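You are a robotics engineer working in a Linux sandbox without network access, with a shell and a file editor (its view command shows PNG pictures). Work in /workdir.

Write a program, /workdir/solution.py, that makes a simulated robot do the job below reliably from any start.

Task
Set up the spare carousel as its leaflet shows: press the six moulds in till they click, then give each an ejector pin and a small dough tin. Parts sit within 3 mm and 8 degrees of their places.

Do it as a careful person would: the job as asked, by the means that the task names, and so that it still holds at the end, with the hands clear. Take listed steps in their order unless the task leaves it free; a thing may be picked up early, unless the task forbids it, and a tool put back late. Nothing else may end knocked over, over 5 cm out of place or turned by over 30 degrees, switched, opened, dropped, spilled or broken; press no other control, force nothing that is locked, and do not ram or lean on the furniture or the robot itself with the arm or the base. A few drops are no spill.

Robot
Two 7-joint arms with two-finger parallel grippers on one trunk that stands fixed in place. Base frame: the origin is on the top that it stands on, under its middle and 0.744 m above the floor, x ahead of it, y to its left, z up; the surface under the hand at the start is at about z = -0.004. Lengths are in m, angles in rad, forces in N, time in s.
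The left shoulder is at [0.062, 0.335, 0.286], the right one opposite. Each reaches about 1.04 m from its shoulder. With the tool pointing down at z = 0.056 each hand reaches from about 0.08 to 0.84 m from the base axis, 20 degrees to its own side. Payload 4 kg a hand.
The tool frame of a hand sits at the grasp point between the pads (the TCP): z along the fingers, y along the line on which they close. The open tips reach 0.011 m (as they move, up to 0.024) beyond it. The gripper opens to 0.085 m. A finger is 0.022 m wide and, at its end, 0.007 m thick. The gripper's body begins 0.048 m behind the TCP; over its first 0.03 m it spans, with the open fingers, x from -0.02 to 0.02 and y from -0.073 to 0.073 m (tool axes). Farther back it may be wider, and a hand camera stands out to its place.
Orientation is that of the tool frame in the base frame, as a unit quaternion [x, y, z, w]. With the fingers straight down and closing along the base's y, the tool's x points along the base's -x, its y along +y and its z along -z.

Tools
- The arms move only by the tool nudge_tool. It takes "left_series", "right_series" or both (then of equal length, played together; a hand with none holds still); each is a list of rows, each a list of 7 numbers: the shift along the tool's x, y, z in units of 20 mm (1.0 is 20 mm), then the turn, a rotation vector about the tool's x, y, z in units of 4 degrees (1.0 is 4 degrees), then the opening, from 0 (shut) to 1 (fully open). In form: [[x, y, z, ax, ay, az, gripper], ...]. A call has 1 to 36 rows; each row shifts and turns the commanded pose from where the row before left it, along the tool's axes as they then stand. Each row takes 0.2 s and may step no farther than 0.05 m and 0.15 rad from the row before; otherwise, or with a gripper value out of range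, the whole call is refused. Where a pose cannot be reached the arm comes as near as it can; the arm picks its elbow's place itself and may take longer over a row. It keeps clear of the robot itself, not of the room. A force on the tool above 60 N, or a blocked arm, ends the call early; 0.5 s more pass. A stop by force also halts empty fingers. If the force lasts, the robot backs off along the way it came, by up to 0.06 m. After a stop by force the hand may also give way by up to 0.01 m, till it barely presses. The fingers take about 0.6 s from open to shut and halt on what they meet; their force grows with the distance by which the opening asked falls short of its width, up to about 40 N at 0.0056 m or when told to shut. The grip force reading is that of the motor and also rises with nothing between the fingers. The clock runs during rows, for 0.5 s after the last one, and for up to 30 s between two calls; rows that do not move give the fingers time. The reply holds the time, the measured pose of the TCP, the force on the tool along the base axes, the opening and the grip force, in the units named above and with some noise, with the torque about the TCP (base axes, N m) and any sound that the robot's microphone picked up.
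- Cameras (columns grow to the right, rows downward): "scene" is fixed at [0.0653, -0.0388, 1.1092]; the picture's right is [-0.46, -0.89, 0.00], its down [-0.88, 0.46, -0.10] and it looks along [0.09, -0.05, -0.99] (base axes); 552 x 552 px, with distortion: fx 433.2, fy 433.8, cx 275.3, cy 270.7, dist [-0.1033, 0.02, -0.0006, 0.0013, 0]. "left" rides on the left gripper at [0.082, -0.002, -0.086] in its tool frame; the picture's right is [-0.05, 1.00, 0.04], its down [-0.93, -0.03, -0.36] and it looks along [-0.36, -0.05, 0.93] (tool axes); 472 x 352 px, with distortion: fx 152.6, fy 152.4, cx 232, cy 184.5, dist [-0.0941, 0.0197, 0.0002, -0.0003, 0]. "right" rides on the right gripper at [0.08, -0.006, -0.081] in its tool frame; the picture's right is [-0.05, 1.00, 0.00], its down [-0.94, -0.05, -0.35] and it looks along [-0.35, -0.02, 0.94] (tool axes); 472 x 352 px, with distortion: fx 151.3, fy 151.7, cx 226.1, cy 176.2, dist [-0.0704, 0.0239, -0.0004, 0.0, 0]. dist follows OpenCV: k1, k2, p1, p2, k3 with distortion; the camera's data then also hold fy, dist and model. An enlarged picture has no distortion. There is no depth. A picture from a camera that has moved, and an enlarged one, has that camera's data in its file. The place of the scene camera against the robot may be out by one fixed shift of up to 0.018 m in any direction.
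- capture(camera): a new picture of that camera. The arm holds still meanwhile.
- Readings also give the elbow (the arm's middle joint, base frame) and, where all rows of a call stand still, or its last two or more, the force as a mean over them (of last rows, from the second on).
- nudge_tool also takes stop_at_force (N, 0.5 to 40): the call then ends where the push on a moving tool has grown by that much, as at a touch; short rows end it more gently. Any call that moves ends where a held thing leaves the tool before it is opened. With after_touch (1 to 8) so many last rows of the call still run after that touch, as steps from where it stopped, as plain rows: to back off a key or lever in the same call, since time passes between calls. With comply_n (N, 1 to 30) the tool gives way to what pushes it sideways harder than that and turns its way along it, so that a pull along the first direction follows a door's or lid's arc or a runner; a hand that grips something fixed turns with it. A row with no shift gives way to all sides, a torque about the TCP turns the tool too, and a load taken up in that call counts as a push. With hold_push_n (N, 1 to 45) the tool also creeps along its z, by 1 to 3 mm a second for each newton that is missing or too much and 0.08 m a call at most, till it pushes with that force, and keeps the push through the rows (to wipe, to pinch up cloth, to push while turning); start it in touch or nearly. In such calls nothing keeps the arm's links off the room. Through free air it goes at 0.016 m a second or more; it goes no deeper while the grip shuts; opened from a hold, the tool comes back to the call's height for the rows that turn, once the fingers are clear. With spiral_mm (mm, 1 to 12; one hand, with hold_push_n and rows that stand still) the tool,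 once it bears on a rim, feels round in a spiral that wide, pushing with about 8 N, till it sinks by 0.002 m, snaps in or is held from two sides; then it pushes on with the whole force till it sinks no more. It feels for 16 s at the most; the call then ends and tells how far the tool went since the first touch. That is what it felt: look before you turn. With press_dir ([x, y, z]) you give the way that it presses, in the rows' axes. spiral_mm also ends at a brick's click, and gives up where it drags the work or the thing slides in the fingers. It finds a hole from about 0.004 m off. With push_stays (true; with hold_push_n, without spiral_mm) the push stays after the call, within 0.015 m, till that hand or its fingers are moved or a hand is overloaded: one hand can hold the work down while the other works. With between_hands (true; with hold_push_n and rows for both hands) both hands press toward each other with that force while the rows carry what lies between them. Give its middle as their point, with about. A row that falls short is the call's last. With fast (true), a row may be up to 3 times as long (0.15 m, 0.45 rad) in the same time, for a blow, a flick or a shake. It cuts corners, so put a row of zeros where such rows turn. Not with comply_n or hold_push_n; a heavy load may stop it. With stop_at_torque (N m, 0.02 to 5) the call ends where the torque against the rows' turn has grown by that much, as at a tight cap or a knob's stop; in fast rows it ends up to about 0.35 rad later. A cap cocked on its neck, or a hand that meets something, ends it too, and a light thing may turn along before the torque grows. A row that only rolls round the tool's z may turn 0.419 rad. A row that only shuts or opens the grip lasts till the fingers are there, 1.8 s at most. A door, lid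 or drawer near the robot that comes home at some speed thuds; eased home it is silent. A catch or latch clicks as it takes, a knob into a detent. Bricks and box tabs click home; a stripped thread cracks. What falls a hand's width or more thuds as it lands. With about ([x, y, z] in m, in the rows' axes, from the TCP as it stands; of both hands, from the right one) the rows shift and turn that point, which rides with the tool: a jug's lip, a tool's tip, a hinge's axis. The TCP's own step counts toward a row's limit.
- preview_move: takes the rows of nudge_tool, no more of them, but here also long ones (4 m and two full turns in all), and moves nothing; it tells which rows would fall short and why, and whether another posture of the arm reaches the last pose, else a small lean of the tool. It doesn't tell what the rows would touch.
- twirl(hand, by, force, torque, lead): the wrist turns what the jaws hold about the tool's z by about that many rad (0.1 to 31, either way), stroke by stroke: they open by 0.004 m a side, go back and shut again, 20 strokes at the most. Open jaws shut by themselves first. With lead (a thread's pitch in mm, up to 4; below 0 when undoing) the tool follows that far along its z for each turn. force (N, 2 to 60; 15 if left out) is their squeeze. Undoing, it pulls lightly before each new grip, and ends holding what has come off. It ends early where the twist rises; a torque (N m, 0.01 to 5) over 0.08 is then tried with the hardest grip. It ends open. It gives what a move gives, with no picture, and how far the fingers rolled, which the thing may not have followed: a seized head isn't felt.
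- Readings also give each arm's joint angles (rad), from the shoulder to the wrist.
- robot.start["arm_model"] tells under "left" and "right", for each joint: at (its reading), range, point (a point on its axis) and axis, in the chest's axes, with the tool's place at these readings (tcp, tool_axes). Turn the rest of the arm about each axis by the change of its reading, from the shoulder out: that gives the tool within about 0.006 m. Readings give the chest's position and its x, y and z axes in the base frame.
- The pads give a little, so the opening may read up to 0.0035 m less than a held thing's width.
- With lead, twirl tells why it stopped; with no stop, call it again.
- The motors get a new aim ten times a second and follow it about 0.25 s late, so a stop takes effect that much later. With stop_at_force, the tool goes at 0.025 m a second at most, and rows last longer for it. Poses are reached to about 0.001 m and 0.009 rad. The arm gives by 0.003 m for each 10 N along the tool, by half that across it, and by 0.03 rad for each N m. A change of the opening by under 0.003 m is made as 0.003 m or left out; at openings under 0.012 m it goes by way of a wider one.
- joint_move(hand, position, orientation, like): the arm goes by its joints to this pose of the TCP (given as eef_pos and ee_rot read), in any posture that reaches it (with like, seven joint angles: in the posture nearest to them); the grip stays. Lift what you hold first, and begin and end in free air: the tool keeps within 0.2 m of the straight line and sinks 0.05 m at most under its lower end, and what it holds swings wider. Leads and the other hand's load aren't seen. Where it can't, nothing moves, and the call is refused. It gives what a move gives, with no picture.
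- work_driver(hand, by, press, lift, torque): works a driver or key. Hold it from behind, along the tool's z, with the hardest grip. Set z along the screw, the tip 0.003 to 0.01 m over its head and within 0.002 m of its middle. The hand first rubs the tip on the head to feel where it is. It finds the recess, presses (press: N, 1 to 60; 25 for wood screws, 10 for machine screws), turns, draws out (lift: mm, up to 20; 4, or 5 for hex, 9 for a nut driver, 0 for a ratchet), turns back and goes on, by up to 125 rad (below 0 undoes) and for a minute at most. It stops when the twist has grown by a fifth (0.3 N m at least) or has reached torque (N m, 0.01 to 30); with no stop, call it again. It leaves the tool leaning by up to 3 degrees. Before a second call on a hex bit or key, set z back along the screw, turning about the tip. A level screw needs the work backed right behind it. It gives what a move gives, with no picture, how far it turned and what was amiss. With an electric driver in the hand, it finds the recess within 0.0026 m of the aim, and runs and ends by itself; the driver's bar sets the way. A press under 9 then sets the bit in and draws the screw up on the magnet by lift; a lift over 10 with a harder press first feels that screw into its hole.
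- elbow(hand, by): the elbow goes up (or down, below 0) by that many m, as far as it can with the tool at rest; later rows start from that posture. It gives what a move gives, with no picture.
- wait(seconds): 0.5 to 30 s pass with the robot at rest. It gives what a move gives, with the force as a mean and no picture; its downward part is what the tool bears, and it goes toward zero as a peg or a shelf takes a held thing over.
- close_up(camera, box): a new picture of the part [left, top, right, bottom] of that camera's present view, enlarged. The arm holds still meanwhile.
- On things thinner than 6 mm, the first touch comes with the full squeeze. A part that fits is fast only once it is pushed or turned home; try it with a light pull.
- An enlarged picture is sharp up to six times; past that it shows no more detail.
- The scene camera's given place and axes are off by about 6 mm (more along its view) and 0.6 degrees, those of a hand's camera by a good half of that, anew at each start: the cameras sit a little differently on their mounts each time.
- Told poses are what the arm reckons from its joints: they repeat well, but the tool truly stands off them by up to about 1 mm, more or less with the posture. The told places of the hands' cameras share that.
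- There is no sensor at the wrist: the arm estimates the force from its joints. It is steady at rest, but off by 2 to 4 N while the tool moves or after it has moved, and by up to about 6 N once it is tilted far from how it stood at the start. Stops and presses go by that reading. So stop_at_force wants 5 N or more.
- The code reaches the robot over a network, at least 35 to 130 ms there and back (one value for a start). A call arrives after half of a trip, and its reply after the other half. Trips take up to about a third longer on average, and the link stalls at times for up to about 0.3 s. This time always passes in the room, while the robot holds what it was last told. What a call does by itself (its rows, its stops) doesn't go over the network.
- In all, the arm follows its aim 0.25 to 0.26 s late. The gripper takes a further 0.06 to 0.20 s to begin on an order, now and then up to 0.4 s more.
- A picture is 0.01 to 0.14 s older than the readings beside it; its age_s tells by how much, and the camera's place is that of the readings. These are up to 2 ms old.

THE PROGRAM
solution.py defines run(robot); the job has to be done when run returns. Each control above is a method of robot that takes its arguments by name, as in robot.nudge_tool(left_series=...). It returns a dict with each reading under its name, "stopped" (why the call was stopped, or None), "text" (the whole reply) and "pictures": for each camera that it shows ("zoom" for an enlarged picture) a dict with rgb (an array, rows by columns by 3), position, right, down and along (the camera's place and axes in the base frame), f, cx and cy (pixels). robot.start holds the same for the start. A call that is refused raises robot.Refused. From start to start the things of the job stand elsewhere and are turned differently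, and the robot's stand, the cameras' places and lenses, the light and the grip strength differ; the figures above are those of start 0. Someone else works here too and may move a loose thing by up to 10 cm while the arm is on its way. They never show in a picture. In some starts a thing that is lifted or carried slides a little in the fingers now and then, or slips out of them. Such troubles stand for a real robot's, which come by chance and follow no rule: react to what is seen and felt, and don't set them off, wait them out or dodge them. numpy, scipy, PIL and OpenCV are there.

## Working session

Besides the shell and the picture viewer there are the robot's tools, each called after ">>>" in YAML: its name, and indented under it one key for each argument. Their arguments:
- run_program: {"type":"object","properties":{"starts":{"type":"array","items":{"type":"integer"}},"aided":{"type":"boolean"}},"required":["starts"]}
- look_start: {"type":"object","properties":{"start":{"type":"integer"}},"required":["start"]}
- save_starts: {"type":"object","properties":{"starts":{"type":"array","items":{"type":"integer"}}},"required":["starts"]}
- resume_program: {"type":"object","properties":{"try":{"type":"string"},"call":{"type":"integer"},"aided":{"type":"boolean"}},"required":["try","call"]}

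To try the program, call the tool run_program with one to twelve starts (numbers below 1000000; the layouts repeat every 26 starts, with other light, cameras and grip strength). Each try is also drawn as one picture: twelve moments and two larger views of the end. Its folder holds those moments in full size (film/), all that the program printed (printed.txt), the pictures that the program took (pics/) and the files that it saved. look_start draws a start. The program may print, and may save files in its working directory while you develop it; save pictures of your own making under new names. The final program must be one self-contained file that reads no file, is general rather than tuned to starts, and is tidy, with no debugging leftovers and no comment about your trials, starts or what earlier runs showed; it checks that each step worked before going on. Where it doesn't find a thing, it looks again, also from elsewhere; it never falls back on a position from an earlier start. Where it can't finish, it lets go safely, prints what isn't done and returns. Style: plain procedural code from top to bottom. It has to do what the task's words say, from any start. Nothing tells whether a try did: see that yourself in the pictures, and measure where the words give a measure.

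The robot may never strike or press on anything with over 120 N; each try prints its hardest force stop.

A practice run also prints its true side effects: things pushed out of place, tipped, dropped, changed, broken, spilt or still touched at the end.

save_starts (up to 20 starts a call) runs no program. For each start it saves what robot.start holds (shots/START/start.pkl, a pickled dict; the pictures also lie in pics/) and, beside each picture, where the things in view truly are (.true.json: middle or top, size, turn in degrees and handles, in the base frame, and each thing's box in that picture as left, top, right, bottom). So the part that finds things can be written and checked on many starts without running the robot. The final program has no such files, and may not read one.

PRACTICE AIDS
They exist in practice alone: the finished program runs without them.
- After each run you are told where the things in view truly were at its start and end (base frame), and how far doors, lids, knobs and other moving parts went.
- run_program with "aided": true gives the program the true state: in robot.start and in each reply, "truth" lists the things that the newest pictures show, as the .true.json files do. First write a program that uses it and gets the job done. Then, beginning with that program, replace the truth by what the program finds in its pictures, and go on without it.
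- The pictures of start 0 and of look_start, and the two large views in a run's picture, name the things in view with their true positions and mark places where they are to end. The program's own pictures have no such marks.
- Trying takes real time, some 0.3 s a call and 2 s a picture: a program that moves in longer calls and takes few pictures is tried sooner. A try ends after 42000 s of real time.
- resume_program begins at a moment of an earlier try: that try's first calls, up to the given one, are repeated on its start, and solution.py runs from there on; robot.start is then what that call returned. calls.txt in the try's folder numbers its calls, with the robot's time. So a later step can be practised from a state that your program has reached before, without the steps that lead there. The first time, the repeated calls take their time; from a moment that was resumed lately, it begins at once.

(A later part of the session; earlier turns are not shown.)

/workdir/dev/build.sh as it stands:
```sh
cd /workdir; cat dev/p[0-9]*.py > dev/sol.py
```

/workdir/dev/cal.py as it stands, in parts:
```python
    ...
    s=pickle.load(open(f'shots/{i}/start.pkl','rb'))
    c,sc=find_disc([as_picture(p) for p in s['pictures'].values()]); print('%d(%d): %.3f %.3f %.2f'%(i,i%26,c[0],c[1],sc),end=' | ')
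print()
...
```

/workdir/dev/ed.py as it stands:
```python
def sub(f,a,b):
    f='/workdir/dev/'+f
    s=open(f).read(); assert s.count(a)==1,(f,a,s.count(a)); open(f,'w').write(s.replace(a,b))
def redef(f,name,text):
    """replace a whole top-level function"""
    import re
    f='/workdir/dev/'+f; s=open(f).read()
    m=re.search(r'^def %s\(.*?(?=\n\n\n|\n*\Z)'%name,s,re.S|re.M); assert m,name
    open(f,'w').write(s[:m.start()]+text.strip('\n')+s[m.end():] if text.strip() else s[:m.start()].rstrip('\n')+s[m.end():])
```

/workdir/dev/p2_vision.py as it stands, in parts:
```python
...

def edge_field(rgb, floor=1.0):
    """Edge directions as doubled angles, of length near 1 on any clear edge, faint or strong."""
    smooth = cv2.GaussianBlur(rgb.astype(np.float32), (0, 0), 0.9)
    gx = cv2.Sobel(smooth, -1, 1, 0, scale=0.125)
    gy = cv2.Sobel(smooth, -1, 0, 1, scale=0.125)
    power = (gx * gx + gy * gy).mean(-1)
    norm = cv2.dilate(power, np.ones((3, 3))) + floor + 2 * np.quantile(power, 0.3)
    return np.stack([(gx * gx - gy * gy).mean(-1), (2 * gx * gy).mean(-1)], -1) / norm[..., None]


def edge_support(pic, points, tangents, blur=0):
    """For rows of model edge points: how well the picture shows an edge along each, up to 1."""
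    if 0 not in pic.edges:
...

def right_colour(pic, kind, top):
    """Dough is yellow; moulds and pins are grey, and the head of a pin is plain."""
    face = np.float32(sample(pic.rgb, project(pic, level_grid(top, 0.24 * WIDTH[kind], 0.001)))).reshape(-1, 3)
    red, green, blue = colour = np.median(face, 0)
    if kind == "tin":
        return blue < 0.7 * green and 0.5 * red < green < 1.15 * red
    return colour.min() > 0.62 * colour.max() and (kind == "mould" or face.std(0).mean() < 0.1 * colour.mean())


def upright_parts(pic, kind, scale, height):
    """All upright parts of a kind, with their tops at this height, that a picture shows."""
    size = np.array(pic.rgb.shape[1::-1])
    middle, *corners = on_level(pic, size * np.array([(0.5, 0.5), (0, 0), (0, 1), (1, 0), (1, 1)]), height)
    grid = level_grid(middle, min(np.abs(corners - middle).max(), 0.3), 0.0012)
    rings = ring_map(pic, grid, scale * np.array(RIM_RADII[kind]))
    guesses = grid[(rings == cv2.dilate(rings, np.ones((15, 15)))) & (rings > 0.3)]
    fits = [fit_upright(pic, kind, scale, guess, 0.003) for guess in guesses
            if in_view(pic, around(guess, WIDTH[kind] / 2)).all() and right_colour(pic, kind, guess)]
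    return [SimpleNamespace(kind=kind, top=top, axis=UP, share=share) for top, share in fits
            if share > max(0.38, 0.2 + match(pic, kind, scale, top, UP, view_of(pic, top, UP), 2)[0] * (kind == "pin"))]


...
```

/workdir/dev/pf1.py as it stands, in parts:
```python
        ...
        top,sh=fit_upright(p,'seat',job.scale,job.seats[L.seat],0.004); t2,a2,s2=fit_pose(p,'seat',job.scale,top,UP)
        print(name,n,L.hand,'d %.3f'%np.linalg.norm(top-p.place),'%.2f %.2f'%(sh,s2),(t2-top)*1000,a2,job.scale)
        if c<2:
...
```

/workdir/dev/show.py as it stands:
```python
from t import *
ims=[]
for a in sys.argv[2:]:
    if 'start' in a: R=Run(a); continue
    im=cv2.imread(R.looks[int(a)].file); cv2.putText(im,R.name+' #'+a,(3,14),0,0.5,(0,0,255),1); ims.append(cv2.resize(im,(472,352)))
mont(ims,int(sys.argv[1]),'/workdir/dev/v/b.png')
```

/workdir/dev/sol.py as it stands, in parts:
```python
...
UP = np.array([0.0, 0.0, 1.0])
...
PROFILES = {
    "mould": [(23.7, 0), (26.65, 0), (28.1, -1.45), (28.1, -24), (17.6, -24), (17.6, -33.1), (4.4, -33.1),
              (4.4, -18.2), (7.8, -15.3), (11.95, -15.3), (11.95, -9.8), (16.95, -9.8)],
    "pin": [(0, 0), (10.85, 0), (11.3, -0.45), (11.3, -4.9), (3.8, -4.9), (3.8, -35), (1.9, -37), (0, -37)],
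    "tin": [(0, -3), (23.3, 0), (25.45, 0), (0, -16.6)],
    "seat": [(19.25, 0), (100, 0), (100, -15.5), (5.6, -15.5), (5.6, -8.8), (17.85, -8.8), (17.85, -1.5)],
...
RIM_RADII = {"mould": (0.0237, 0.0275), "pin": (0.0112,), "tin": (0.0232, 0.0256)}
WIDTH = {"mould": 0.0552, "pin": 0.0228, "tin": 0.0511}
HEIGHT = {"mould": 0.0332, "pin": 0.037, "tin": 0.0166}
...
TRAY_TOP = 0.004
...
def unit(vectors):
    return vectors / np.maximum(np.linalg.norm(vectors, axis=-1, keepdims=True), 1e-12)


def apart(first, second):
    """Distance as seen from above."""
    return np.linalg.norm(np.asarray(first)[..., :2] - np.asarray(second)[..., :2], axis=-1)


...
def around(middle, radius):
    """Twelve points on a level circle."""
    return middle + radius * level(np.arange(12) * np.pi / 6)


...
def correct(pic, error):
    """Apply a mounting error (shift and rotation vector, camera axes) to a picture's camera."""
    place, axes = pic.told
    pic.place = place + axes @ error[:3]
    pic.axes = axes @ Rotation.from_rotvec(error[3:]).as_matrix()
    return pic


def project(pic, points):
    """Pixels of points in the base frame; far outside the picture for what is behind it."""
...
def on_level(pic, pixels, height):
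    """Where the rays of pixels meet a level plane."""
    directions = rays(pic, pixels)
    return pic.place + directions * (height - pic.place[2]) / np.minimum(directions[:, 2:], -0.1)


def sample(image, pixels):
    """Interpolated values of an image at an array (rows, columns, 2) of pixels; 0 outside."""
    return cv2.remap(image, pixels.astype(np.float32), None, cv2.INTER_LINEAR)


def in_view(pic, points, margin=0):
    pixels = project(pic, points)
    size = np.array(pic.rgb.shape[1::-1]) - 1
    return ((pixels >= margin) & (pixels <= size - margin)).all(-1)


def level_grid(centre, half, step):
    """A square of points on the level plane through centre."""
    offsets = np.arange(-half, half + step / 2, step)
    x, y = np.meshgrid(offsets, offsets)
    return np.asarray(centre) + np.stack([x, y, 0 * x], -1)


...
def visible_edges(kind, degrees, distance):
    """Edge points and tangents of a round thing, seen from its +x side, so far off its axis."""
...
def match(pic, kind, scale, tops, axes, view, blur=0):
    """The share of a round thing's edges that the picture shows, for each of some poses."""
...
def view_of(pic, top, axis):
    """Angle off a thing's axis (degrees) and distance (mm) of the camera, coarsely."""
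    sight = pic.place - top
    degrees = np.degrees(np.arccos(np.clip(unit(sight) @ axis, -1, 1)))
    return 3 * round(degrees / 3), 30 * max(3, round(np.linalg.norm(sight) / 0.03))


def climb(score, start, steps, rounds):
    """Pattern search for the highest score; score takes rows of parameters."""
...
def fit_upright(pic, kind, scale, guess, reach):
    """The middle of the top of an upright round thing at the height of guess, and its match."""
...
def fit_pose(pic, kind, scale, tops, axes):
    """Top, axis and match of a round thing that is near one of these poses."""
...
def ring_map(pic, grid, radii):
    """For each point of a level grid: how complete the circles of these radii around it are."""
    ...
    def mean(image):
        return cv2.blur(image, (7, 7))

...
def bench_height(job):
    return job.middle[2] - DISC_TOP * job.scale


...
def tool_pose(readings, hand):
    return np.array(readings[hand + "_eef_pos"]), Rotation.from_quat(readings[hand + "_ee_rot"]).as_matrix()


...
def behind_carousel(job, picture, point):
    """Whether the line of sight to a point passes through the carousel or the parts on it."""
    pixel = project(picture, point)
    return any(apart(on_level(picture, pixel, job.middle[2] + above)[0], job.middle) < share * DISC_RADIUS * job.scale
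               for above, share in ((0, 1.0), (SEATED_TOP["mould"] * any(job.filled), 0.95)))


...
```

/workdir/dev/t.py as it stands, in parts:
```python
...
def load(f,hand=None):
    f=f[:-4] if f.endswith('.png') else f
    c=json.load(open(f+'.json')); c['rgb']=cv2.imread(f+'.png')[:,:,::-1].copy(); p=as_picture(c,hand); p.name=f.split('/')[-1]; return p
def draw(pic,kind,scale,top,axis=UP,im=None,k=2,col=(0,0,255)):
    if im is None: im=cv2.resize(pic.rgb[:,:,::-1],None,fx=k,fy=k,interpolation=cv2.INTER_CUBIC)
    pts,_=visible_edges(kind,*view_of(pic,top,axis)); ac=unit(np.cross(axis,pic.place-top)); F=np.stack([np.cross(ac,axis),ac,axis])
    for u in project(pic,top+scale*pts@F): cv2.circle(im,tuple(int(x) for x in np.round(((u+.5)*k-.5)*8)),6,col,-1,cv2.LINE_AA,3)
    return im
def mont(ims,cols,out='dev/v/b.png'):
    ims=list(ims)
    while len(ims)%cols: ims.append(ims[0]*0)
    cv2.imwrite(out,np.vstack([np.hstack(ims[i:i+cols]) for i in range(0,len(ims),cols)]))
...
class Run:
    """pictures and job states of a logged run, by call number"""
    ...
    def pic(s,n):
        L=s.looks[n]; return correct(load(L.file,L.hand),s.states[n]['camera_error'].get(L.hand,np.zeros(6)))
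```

View /workdir/dev/v/b.png

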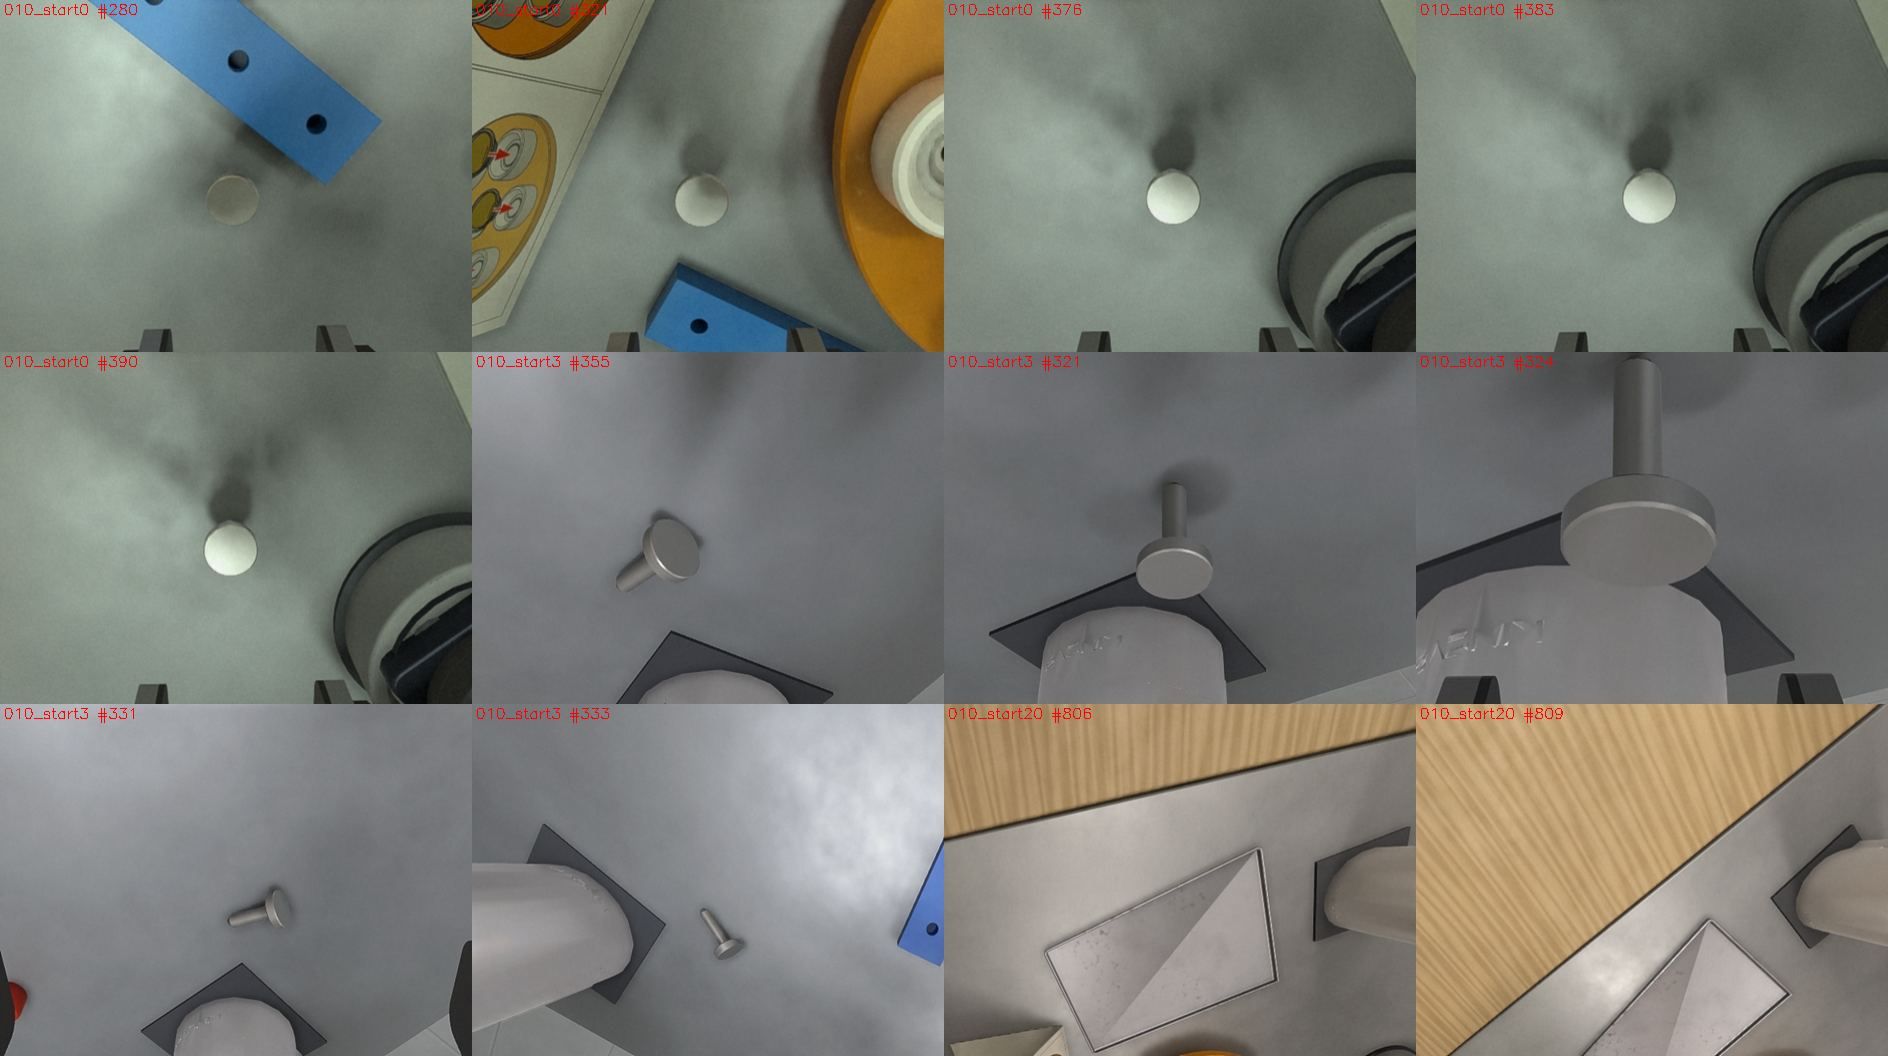

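```bash
cd /workdir/dev; grep -E '^   #(24[89]|25[0-6]|41[3-9]|42[0-2]) ' ../runs/010_start20/printed.txt | cut -c1-150; python3 - <<'E'
from t import *
R=Run('010_start20')
ns=[n for n,l in R.looks.items() if 252<n<262][:2]+[n for n,l in R.looks.items() if 417<n<428][:3]+[n for n,l in R.looks.items() if l.kind=='tin' and l.what=='AIM']+[n for n,l in R.looks.items() if l.kind=='tin' and l.what=='SEATED'][2:4]
os.system('python3 show.py 4 010_start20 '+' '.join(map(str,ns)))
E
```

```text
   #248 348 l nudge n2 d[ 3.   0.1 17.6] g75.9  -> [0.2999 0.3095 0.0544] F[-2.7, 0.7, -1.6] op 76.3/0 q3 -0.01 
   #249 349 l nudge n5 d[ 3.4  0.4 16.9] g75.9 {'stop_at_force': 6} -> [0.2995 0.3085 0.0369] F[0.4, -0.2, 1.8] op 76.3/0 q3 0.00 
   #250 350 l nudge n2 d[0. 0. 0.] g48.9  -> [0.2995 0.3086 0.037 ] F[-0.2, 0.0, 1.1] op 62.0/44 q3 0.00 
   #251 353 l nudge n11 d[-20.3  -0.8 -98.1] g48.9  -> [0.3007 0.3095 0.1372] F[0.0, 0.2, -2.7] op 62.0/44 q3 0.00 
   #252 355 l jm [ 0.4222 -0.0298  0.1779] q [ 0.77  0.74  0.    1.21 -0.02  1.4  -0.07] -> [0.3909 0.216  0.1549] F[2.1, 1.9, -0.9] op 49.6/0 q3 -0.0
   #253 357 l jm [0.3673 0.2241 0.25  ] q [0.33 0.11 0.   1.94 0.   1.09 0.  ] -> [0.3673 0.2241 0.2505] F[-0.1, 0.5, -2.2] op 49.6/0 q3 -0.03 
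   #254 358 l nudge n2 d[0. 0. 0.] g85.0  -> [0.3672 0.2243 0.2495] F[-1.1, 0.5, -2.0] op 85.3/0 q3 -0.03 
   #255 look
   #256 360 l nudge n2 d[0. 0. 0.] g75.9  -> [0.3672 0.2243 0.2495] F[-0.9, 0.5, -2.3] op 76.3/0 q3 -0.03 
   #413 590 r nudge n2 d[ 0.7  0.5 16.5] g71.4  -> [ 0.3347 -0.2818  0.0503] F[-0.3, -2.0, -0.2] op 71.6/0 q3 0.01 
   #414 592 r nudge n5 d[-0.  -0.1 18.1] g71.4 {'stop_at_force': 6} -> [ 0.3349 -0.2822  0.0328] F[1.5, -2.8, 0.6] op 71.6/0 q3 0.01 
   #415 593 r nudge n2 d[0. 0. 0.] g53.4  -> [ 0.335  -0.2822  0.0329] F[1.4, -2.9, 0.8] op 56.1/21 q3 0.01 
   #416 595 r nudge n10 d[ -0.2  -0.3 -99.3] g53.4  -> [ 0.3349 -0.2823  0.1324] F[-0.2, -3.1, -0.5] op 56.1/21 q3 -0.00 
   #417 598 r jm [ 0.252  -0.0048  0.1951] q [1.04 0.3  0.   1.9  0.   0.95 0.01] -> [ 0.2765 -0.0326  0.1864] F[1.6, -2.0, -0.6] op 53.6/0 q3 -0.01 [
   #418 601 r jm [ 0.4136 -0.284   0.2479] q [ 0.12  0.18 -0.01  1.86  0.01  1.1   0.03] -> [ 0.4131 -0.2841  0.2478] F[1.1, -0.8, 0.2] op 53.6/0 q3 0
   #419 604 r jm [ 0.3204 -0.5393  0.3098] q [-0.68  0.08 -0.    1.77  0.    1.29  0.01] -> [ 0.3207 -0.5395  0.3102] F[1.0, -1.9, -0.4] op 53.6/0 q3 
   #420 606 r jm [ 0.0863 -0.6289  0.37  ] q [-1.48 -0.03 -0.    1.69 -0.    1.48 -0.  ] -> [ 0.0863 -0.6286  0.3699] F[1.1, 0.2, -1.2] op 53.6/0 q3 0
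   #421 609 l jm [0.3287 0.5323 0.3335] q [-0.56  0.07  0.08  1.7   0.    1.37 -0.  ] -> [0.3292 0.5323 0.3333] F[-0.8, 1.6, -0.1] op 40.0/0 q3 0.02 
   #422 612 l jm [0.4223 0.2588 0.2932] q [ 0.24  0.17  0.04  1.72  0.    1.25 -0.  ] -> [0.4225 0.2585 0.293 ] F[-1.5, 0.9, 0.5] op 40.0/0 q3 0.02 
```

View /workdir/dev/v/b.png

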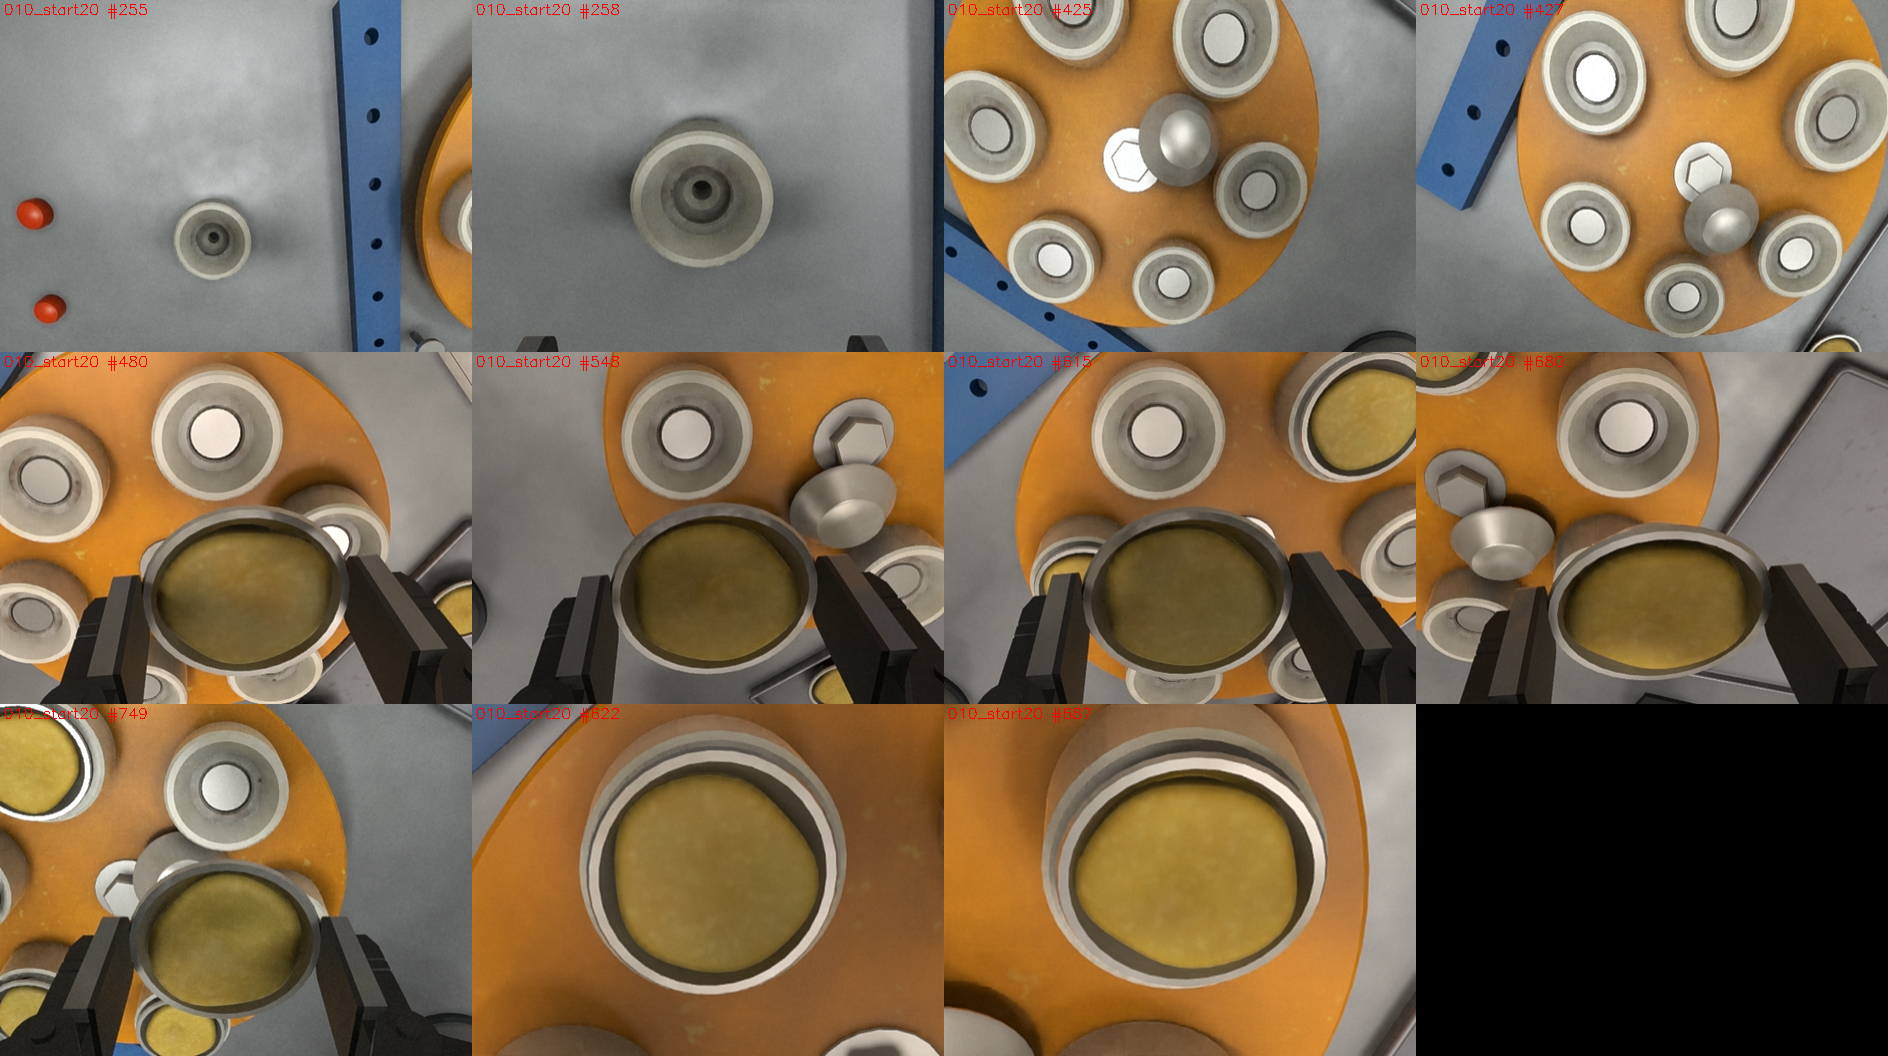

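```bash
cd /workdir/dev; cat >> t.py <<'E'
def truth(start):
    T={}
    for s in [start]+[int(x) for x in os.listdir('/workdir/shots') if int(x)%26==start%26]:
        for f in glob.glob(f'/workdir/shots/{s}/pics/*.true.json'):
            for t in json.load(open(f))['things']:
                k=t['name'].split()[-1]; c=np.array(t['centre'])
                if not any(apart(c,o)<0.012 for o in T.get(k,[])): T.setdefault(k,[]).append(c)
    return T
E
cat > pn0.py <<'E'
from t import *
rows=[];crops=[]
for name in sys.argv[1:]:
    R=Run(name); T=np.array(truth(int(name.split('start')[1]))['pin']); last=R.job(max(R.states)); seen=0
    for n,L in R.looks.items():
        if L.kind=='tin' or L.what in('AIM','SEATED') or n>400: continue
        job=R.job(n); p=correct(R.pic(n),last.camera_error.get(L.hand,np.zeros(6))); sc=last.scale; h=bench_height(last)+HEIGHT['pin']*sc
        size=np.array(p.rgb.shape[1::-1]); middle,*corners=on_level(p,size*np.array([(.5,.5),(0,0),(0,1),(1,0),(1,1)]),h)
        grid=level_grid(middle,min(np.abs(corners-middle).max(),.3),.0012); rings=ring_map(p,grid,sc*np.array(RIM_RADII['pin']))
        pk=(rings==cv2.dilate(rings,np.ones((15,15))))&(rings>.25)
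        for g,rg in zip(grid[pk],rings[pk]):
            if not in_view(p,around(g,.0114)).all() or behind_carousel(last,p,g): continue
            top,sh=fit_upright(p,'pin',sc,g,.003)
            if sh<.3: continue
            face=np.float32(sample(p.rgb,project(p,level_grid(top,.0055,.001)))); col=np.median(face.reshape(-1,3),0)
            if col.min()<.62*col.max(): continue
            gr=face.mean(-1); y,x=np.mgrid[:gr.shape[0],:gr.shape[1]]; A=np.stack([x*0+1,x,y,x*x,x*y,y*y],-1).reshape(-1,6); res=gr.ravel()-A@np.linalg.lstsq(A,gr.ravel(),rcond=None)[0]
            ring=np.float32(sample(p.rgb,project(p,around(top,.015*sc)[None]))).mean()
            rows.append((apart(T,top).min()<.011,L.what=='AGAIN',rg,sh,sh-match(p,'pin',sc,top,UP,view_of(p,top,UP),2)[0],gr.std()/gr.mean(),res.std()/gr.mean(),gr.mean()/ring,n))
            u=project(p,top); w=int(p.focal[0]*.06/((top-p.place)@p.axes[:,2])); crops.append(cv2.resize(cv2.getRectSubPix(p.rgb[:,:,::-1].copy(),(w,w),tuple(u)),(110,110)))
rows=np.array(rows); pickle.dump((rows,crops),open('pn0.pkl','wb'))
for t in (1,0):
  for a in (0,1):
    m=(rows[:,0]==t)&(rows[:,1]==a); print('true',t,'close',a,m.sum()); print(np.quantile(rows[m][:,2:8],[0,.05,.5,.95,1],axis=0).round(3))
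E
python3 pn0.py 010_start0 010_start3 010_start20; python3 - <<'E'
from t import *
rows,crops=pickle.load(open('pn0.pkl','rb'))
idx=[i for i in np.argsort(-rows[:,3]) if not rows[i,0] and rows[i,6]<.05][:48]
for i in idx: cv2.putText(crops[i],'%.2f %.2f'%tuple(rows[i,3:5]),(2,12),0,.4,(0,0,255),1); cv2.putText(crops[i],'%.3f %.2f'%tuple(rows[i,6:8]),(2,105),0,.4,(0,0,255),1)
mont([crops[i] for i in idx],16,'/workdir/dev/v/b.png')
E
```

```text
true 1 close 0 90
[[0.39  0.355 0.068 0.001 0.001 1.064]
 [0.607 0.527 0.268 0.003 0.003 1.196]
 [0.726 0.643 0.377 0.012 0.006 1.411]
 [0.809 0.821 0.482 0.023 0.012 1.848]
 [0.83  0.842 0.49  0.171 0.068 2.583]]
true 1 close 1 41
[[0.355 0.515 0.21  0.004 0.003 0.772]
 [0.486 0.532 0.24  0.009 0.005 0.982]
 [0.643 0.617 0.271 0.04  0.009 1.361]
 [0.778 0.656 0.319 0.11  0.025 1.656]
 [0.784 0.679 0.321 0.131 0.031 2.157]]
true 0 close 0 391
[[0.267 0.3   0.046 0.007 0.003 0.307]
 [0.309 0.304 0.084 0.013 0.005 0.436]
 [0.429 0.376 0.138 0.172 0.1   0.881]
 [0.61  0.558 0.209 0.394 0.235 1.23 ]
 [0.682 0.687 0.26  0.681 0.337 1.597]]
true 0 close 1 52
[[0.32  0.306 0.046 0.037 0.008 0.394]
 [0.324 0.318 0.064 0.043 0.011 0.551]
 [0.566 0.398 0.152 0.299 0.217 0.781]
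 [0.701 0.567 0.216 0.449 0.296 1.1  ]
 [0.765 0.589 0.218 0.474 0.329 1.206]]
```

View /workdir/dev/v/b.png

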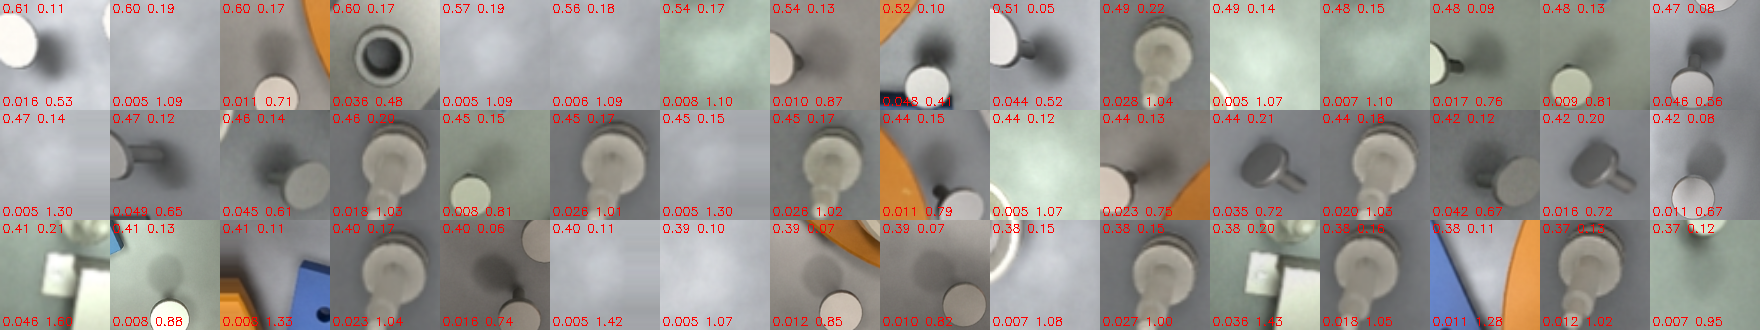

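```bash
cd /workdir/dev; python3 - <<'E'
from ed import *
redef('p2_vision.py','edge_field','''
def edge_field(rgb, floor=1.0):
    """Edge directions as doubled angles, of length near 1 on any crisp edge, faint or strong."""
    smooth = cv2.GaussianBlur(rgb.astype(np.float32), (0, 0), 0.9)
    gx = cv2.Sobel(smooth, -1, 1, 0, scale=0.125)
    gy = cv2.Sobel(smooth, -1, 0, 1, scale=0.125)
    power = (gx * gx + gy * gy).mean(-1) + 1e-6
    softness = np.sqrt(cv2.morphologyEx(power, cv2.MORPH_OPEN, np.ones((7, 7))) / power)
    weight = np.minimum(1.5 * (1 - softness), 1) ** 2
    weight /= cv2.dilate(power, np.ones((3, 3))) + floor + 2 * np.quantile(power, 0.3)
    return np.stack([(gx * gx - gy * gy).mean(-1), (2 * gx * gy).mean(-1)], -1) * weight[..., None]
''')
E
python3 pn0.py 010_start0 010_start3 010_start20; cat > pn1.py <<'E'
from t import *
rows,crops=pickle.load(open('pn0.pkl','rb'))
idx=[i for i in np.argsort(-rows[:,3]) if not rows[i,0] and rows[i,5]<.2][:32]+[i for i in np.argsort(rows[:,3]) if rows[i,0]][:16]
for i in idx: cv2.putText(crops[i],'%.2f %.2f'%tuple(rows[i,3:5]),(2,12),0,.4,(0,0,255),1); cv2.putText(crops[i],'%.3f %.3f'%tuple(rows[i,5:7]),(2,105),0,.4,(0,0,255),1)
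mont([crops[i] for i in idx],16,'/workdir/dev/v/b.png')
E
python3 pn1.py
```

```text
true 1 close 0 89
[[0.544 0.393 0.208 0.001 0.001 1.135]
 [0.62  0.527 0.286 0.003 0.003 1.203]
 [0.725 0.641 0.378 0.012 0.006 1.416]
 [0.809 0.821 0.484 0.022 0.012 1.849]
 [0.83  0.842 0.495 0.056 0.013 2.583]]
true 1 close 1 42
[[0.332 0.407 0.154 0.004 0.003 0.772]
 [0.369 0.504 0.218 0.009 0.005 0.982]
 [0.636 0.594 0.271 0.04  0.01  1.345]
 [0.778 0.645 0.322 0.11  0.025 1.655]
 [0.783 0.679 0.331 0.131 0.031 2.157]]
true 0 close 0 222
[[0.257 0.3   0.091 0.007 0.006 0.307]
 [0.312 0.305 0.119 0.053 0.02  0.347]
 [0.421 0.363 0.164 0.202 0.147 0.878]
 [0.613 0.583 0.22  0.393 0.253 1.19 ]
 [0.681 0.687 0.261 0.737 0.337 1.426]]
true 0 close 1 33
[[0.396 0.311 0.088 0.225 0.185 0.61 ]
 [0.407 0.317 0.12  0.239 0.197 0.686]
 [0.53  0.424 0.186 0.347 0.247 0.817]
 [0.72  0.57  0.226 0.446 0.302 1.152]
 [0.763 0.586 0.231 0.473 0.331 1.206]]
```

View /workdir/dev/v/b.png

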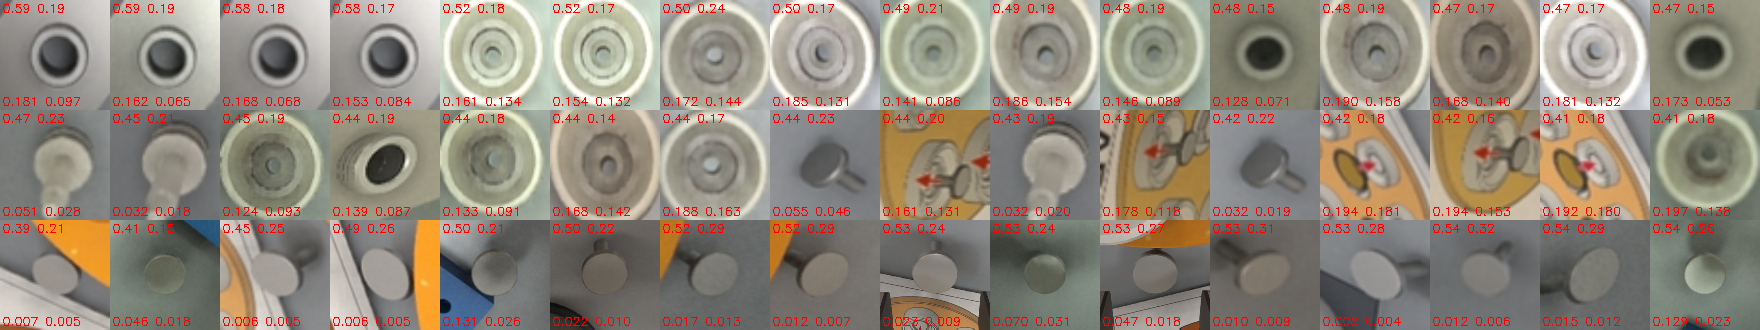

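```bash
cd /workdir/dev; python3 - <<'E'
from ed import *
redef('p2_vision.py','right_colour','''
def right_colour(pic, kind, top):
    """Dough is yellow; moulds and pins are grey, and the head of a pin is plain."""
    face = np.float32(sample(pic.rgb, project(pic, level_grid(top, 0.24 * WIDTH[kind], 0.001))))
    red, green, blue = colour = np.median(face, (0, 1))
    if kind == "tin":
        return blue < 0.7 * green and 0.5 * red < green < 1.15 * red
    shading = np.polynomial.polynomial.polyvander2d(*np.indices(face.shape[:2]).reshape(2, -1), [2, 2])
    grey = face.mean(-1).ravel()
    pattern = grey - shading @ np.linalg.lstsq(shading, grey, rcond=None)[0]
    return colour.min() > 0.62 * colour.max() and (kind == "mould" or pattern.std() < 0.04 * colour.mean())
''')
sub('p2_vision.py','''for top, share in fits
            if share > max(0.38, 0.2 + match(pic, kind, scale, top, UP, view_of(pic, top, UP), 2)[0] * (kind == "pin"))]''','''for top, share in fits if share > 0.38]''')
from t import *
R=Run('010_start20')
print([(n,l.what) for n,l in R.looks.items() if l.kind=='tin' and l.what in('AGAIN','AIM','SEATED')])
def crop(n,x,y,w): return cv2.resize(cv2.getRectSubPix(cv2.imread(R.looks[n].file),(w,int(w*.8)),(x,y)),(620,496),interpolation=cv2.INTER_CUBIC)
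ag=[n for n,l in R.looks.items() if l.kind=='tin' and l.what=='AGAIN']
mont([crop(548,370,155,140),crop(680,85,190,140),crop(425,235,140,140),crop(ag[3],236,176,340),crop(480,246,240,250),crop(680,243,250,250)],3,'/workdir/dev/v/b.png')
E
```

```text
[(409, 'AGAIN'), (412, 'AGAIN'), (471, 'AGAIN'), (474, 'AGAIN'), (480, 'AIM'), (487, 'SEATED'), (539, 'AGAIN'), (542, 'AGAIN'), (548, 'AIM'), (555, 'SEATED'), (606, 'AGAIN'), (609, 'AGAIN'), (615, 'AIM'), (622, 'SEATED'), (671, 'AGAIN'), (674, 'AGAIN'), (680, 'AIM'), (687, 'SEATED'), (740, 'AGAIN'), (743, 'AGAIN'), (749, 'AIM'), (756, 'SEATED')]
```

View /workdir/dev/v/b.png

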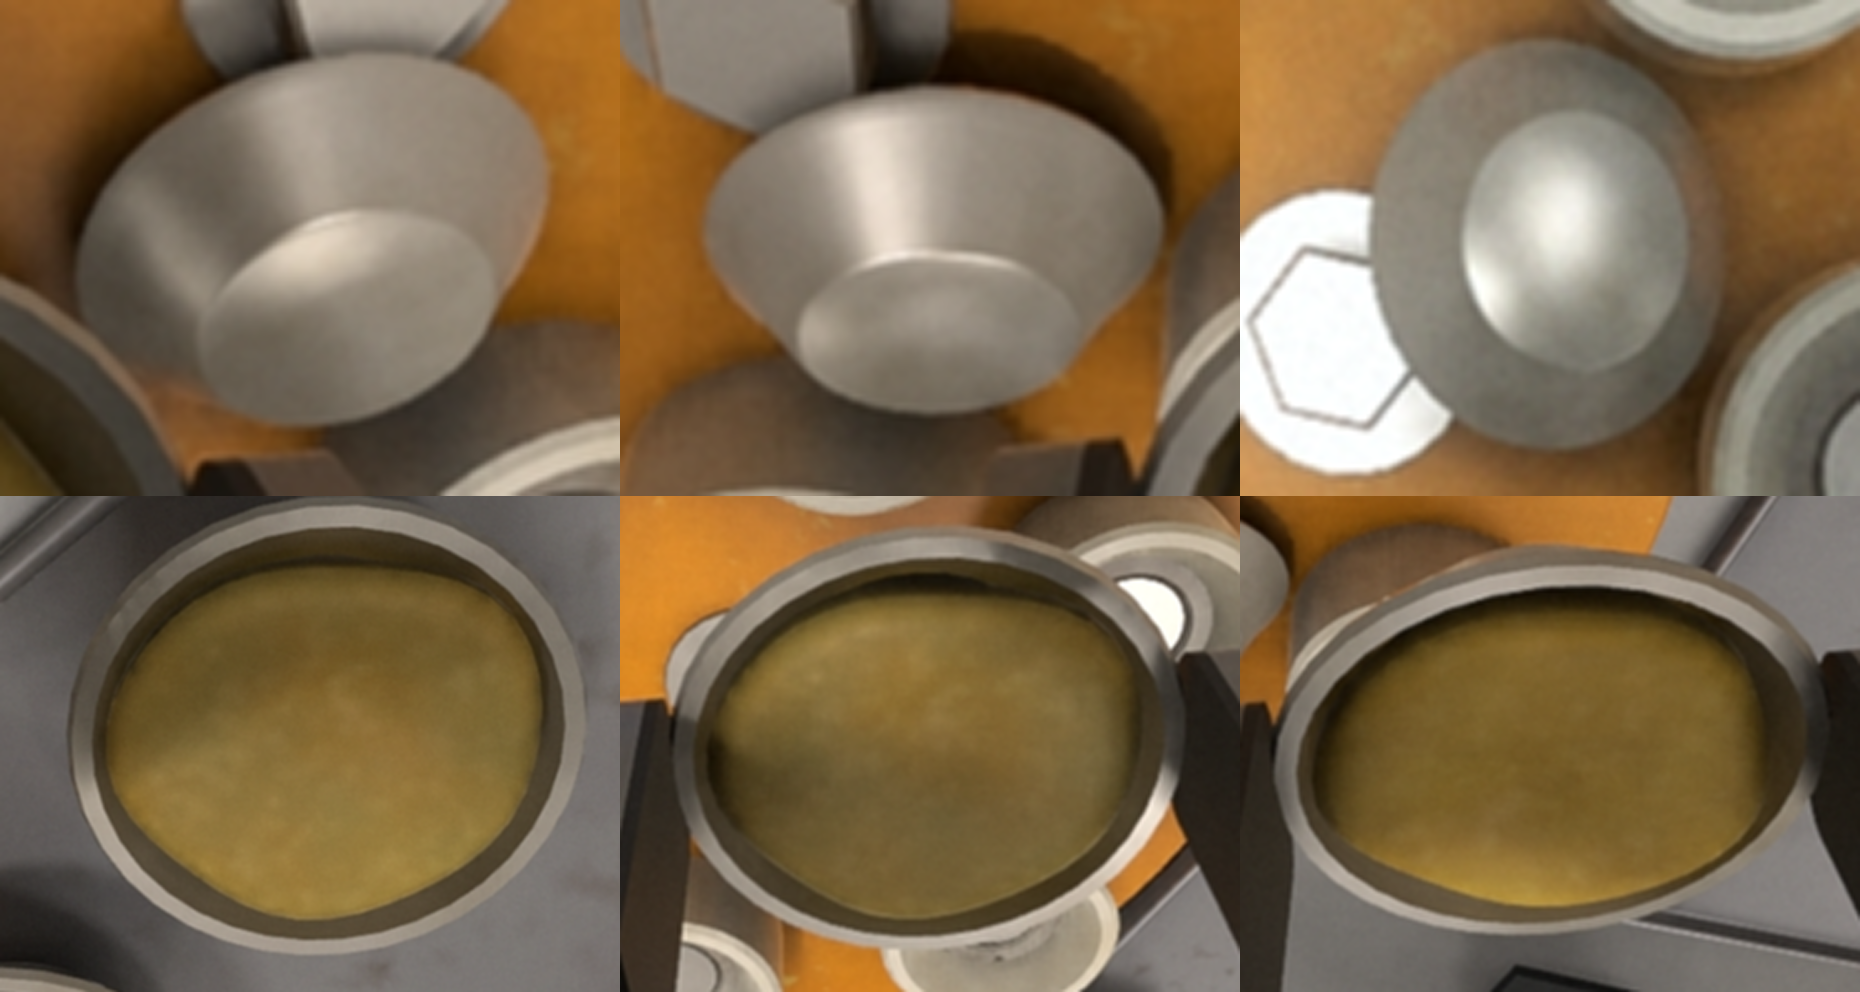

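```bash
cd /workdir/dev; cat > pf3.py <<'E'
from t import *
R=Run('010_start20'); kind='tin'; L=[]
for n,l in R.looks.items():
    if l.kind=='tin' and l.what=='AGAIN':
        job=R.job(n); p=R.pic(n); h=bench_height(job)+(HEIGHT['tin']+TRAY_TOP)*job.scale
        L.append((p,on_level(p,np.array(p.rgb.shape[1::-1])/2,h)[0],job.scale))
sc=job.scale
fn=lambda v:[(0,-5),(v[0],v[1]),(v[2],0),(v[3],v[4]),(v[5],-16.6),(0,-16.6)]
v=np.array([22.9,0,24.85,25.45,-1.2,15.5])
def setv(v): S.PROFILES[kind]=fn(v); visible_edges.cache_clear()
setv(v)
tops=[fit_upright(p,kind,sc,g,0.015)[0] for p,g,sc in L]
def tot(v):
    setv(v)
    return np.mean([climb(lambda r:match(p,kind,sc,r,UP,view_of(p,t,UP)),t,[.0001,.0001,0],2)[1] for (p,_,sc),t in list(zip(L,tops))[1::2]])
for it,st in enumerate((.1,.1,.05)):
    for i in (0,1,2,4):
        c=[v+np.eye(len(v))[i]*d*st*(2 if i in (1,4) else 1) for d in range(-2,3)]; v=c[int(np.argmax([tot(x) for x in c]))]
    print(v,tot(v))
    tops=[fit_upright(p,kind,sc,g,0.015)[0] for p,g,sc in L]
ims=[]
def crop(p,t,a):
    im=draw(p,kind,sc,t,a,k=3); u=project(p,t-.004*a)*3; w=int(3*p.focal[0]*.066/((t-p.place)@p.axes[:,2]))
    return cv2.resize(cv2.getRectSubPix(im,(w,int(w*.85)),tuple(u)),(480,408),interpolation=cv2.INTER_AREA)
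for i,((p,g,sc),t) in enumerate(zip(L,tops)):
    t2,a,s=fit_pose(p,kind,sc,t,UP); print((t2-t)*1000,a,'%.2f'%s)
    if i==3: ims.append(crop(p,t2,a))
for n in (480,548,615,680,749):
    job=R.job(n); p=R.pic(n); held=job.held; here,turned=tool_pose(job.now,held.hand); top,axis=here+turned@held.top,turned@held.axis
    slips=np.array(list(product(np.arange(-6,7)*0.001,np.arange(-2,10)*0.001,np.arange(-8,9)*0.04)))
    t2,a,s=fit_pose(p,kind,sc,top+slips[:,:2]@turned[:,[0,2]].T,Rotation.from_rotvec(slips[:,2:]*turned[:,1]).apply(axis))
    print(n,held.top*1000,(t2-here)@turned*1000,held.axis,a@turned,'%.2f'%s); ims.append(crop(p,t2,a))
for n in (548,680):
    p=R.pic(n); c=np.array([.304,-.082,.06]); ax=unit(np.array([(x,y,-1) for x in np.arange(-.5,.51,.1) for y in np.arange(-.5,.51,.1)]))
    cs=level_grid(c,.006,.001).reshape(-1,3); A=np.repeat(ax,len(cs),0); T=np.tile(cs,(len(ax),1))+.008*A
    best=(0,)
    for rb in (14,14.5,15,15.5,16,16.5):
        v[5]=rb; setv(v); t2,a,s=fit_pose(p,kind,sc,T,A); best=max(best,(s,rb,t2,a),key=lambda b:b[0])
    print(n,best); v[5]=best[1]; setv(v); ims.append(crop(p,*best[2:]))
mont(ims,4,'/workdir/dev/v/b.png')
E
time python3 pf3.py
```

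```text
[22.8   0.   24.75 25.45 -1.   15.5 ] 0.7346902035606983
[22.8   0.   24.75 25.45 -1.   15.5 ] 0.7346902035606985
[22.8   0.   24.8  25.45 -0.9  15.5 ] 0.7408308525866848
[0.0037 0.0029 0.0147] [0.0039 0.0031 1.    ] 0.70
[0.1563 0.1152 0.3427] [0. 0. 1.] 0.81
[ 0.1258 -0.0558  0.4345] [0.0066 0.0025 1.    ] 0.73
[ 0.09  -0.039  0.171] [0. 0. 1.] 0.76
[0.0031 0.0034 0.0149] [0.0054 0.0068 1.    ] 0.71
[-0.0669 -0.0699 -0.1708] [0. 0. 1.] 0.82
[0.1398 0.099  0.4236] [0.0015 0.0249 0.9997] 0.70
[0. 0. 0.] [-0.0003 -0.005   1.    ] 0.77
[ 0.3707  0.0428 -1.0031] [-0.0657 -0.0015  0.9978] 0.59
[-0.2165  0.0177 -0.2622] [0. 0. 1.] 0.76
[-1.1029  2.3461 -0.4553] [-0.0008 -0.0063  1.    ] 0.66
[-0.1265  0.3448 -0.73  ] [ 0.0017 -0.0047  1.    ] 0.75
480 [ 0.1367 -0.     14.3121] [-0.1533  0.4404 14.7319] [ 0.0048 -0.0054 -1.    ] [ 0.0053 -0.0004 -1.    ] 0.70
548 [-0.3006  0.     14.9112] [ 0.0717  0.7022 15.5767] [ 0.0024  0.0051 -1.    ] [ 0.0018  0.0051 -1.    ] 0.74
615 [ 0.0321 -0.     13.7102] [-1.3044  0.4796 14.6187] [-0.0002 -0.002  -1.    ] [ 0.0001 -0.001  -1.    ] 0.69
680 [-0.4816 -0.     14.513 ] [-0.6327 -0.1699 14.9133] [-0.2038 -0.0009 -0.979 ] [-0.2033  0.0041 -0.9791] 0.65
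749 [ 0.6599  0.     14.3084] [ 0.0098  0.7661 15.5588] [-0.0011 -0.0016 -1.    ] [ 0.0038 -0.0067 -1.    ] 0.65
548 (np.float64(0.6281032432643749), 16, array([ 0.3065, -0.0826,  0.0493]), array([ 0.1645,  0.2243, -0.9605]))
680 (np.float64(0.6671538262800939), 16, array([ 0.3046, -0.0813,  0.0505]), array([ 0.2056,  0.2098, -0.9559]))
real	0m25.309s
user	0m21.732s
sys	0m3.609s
```

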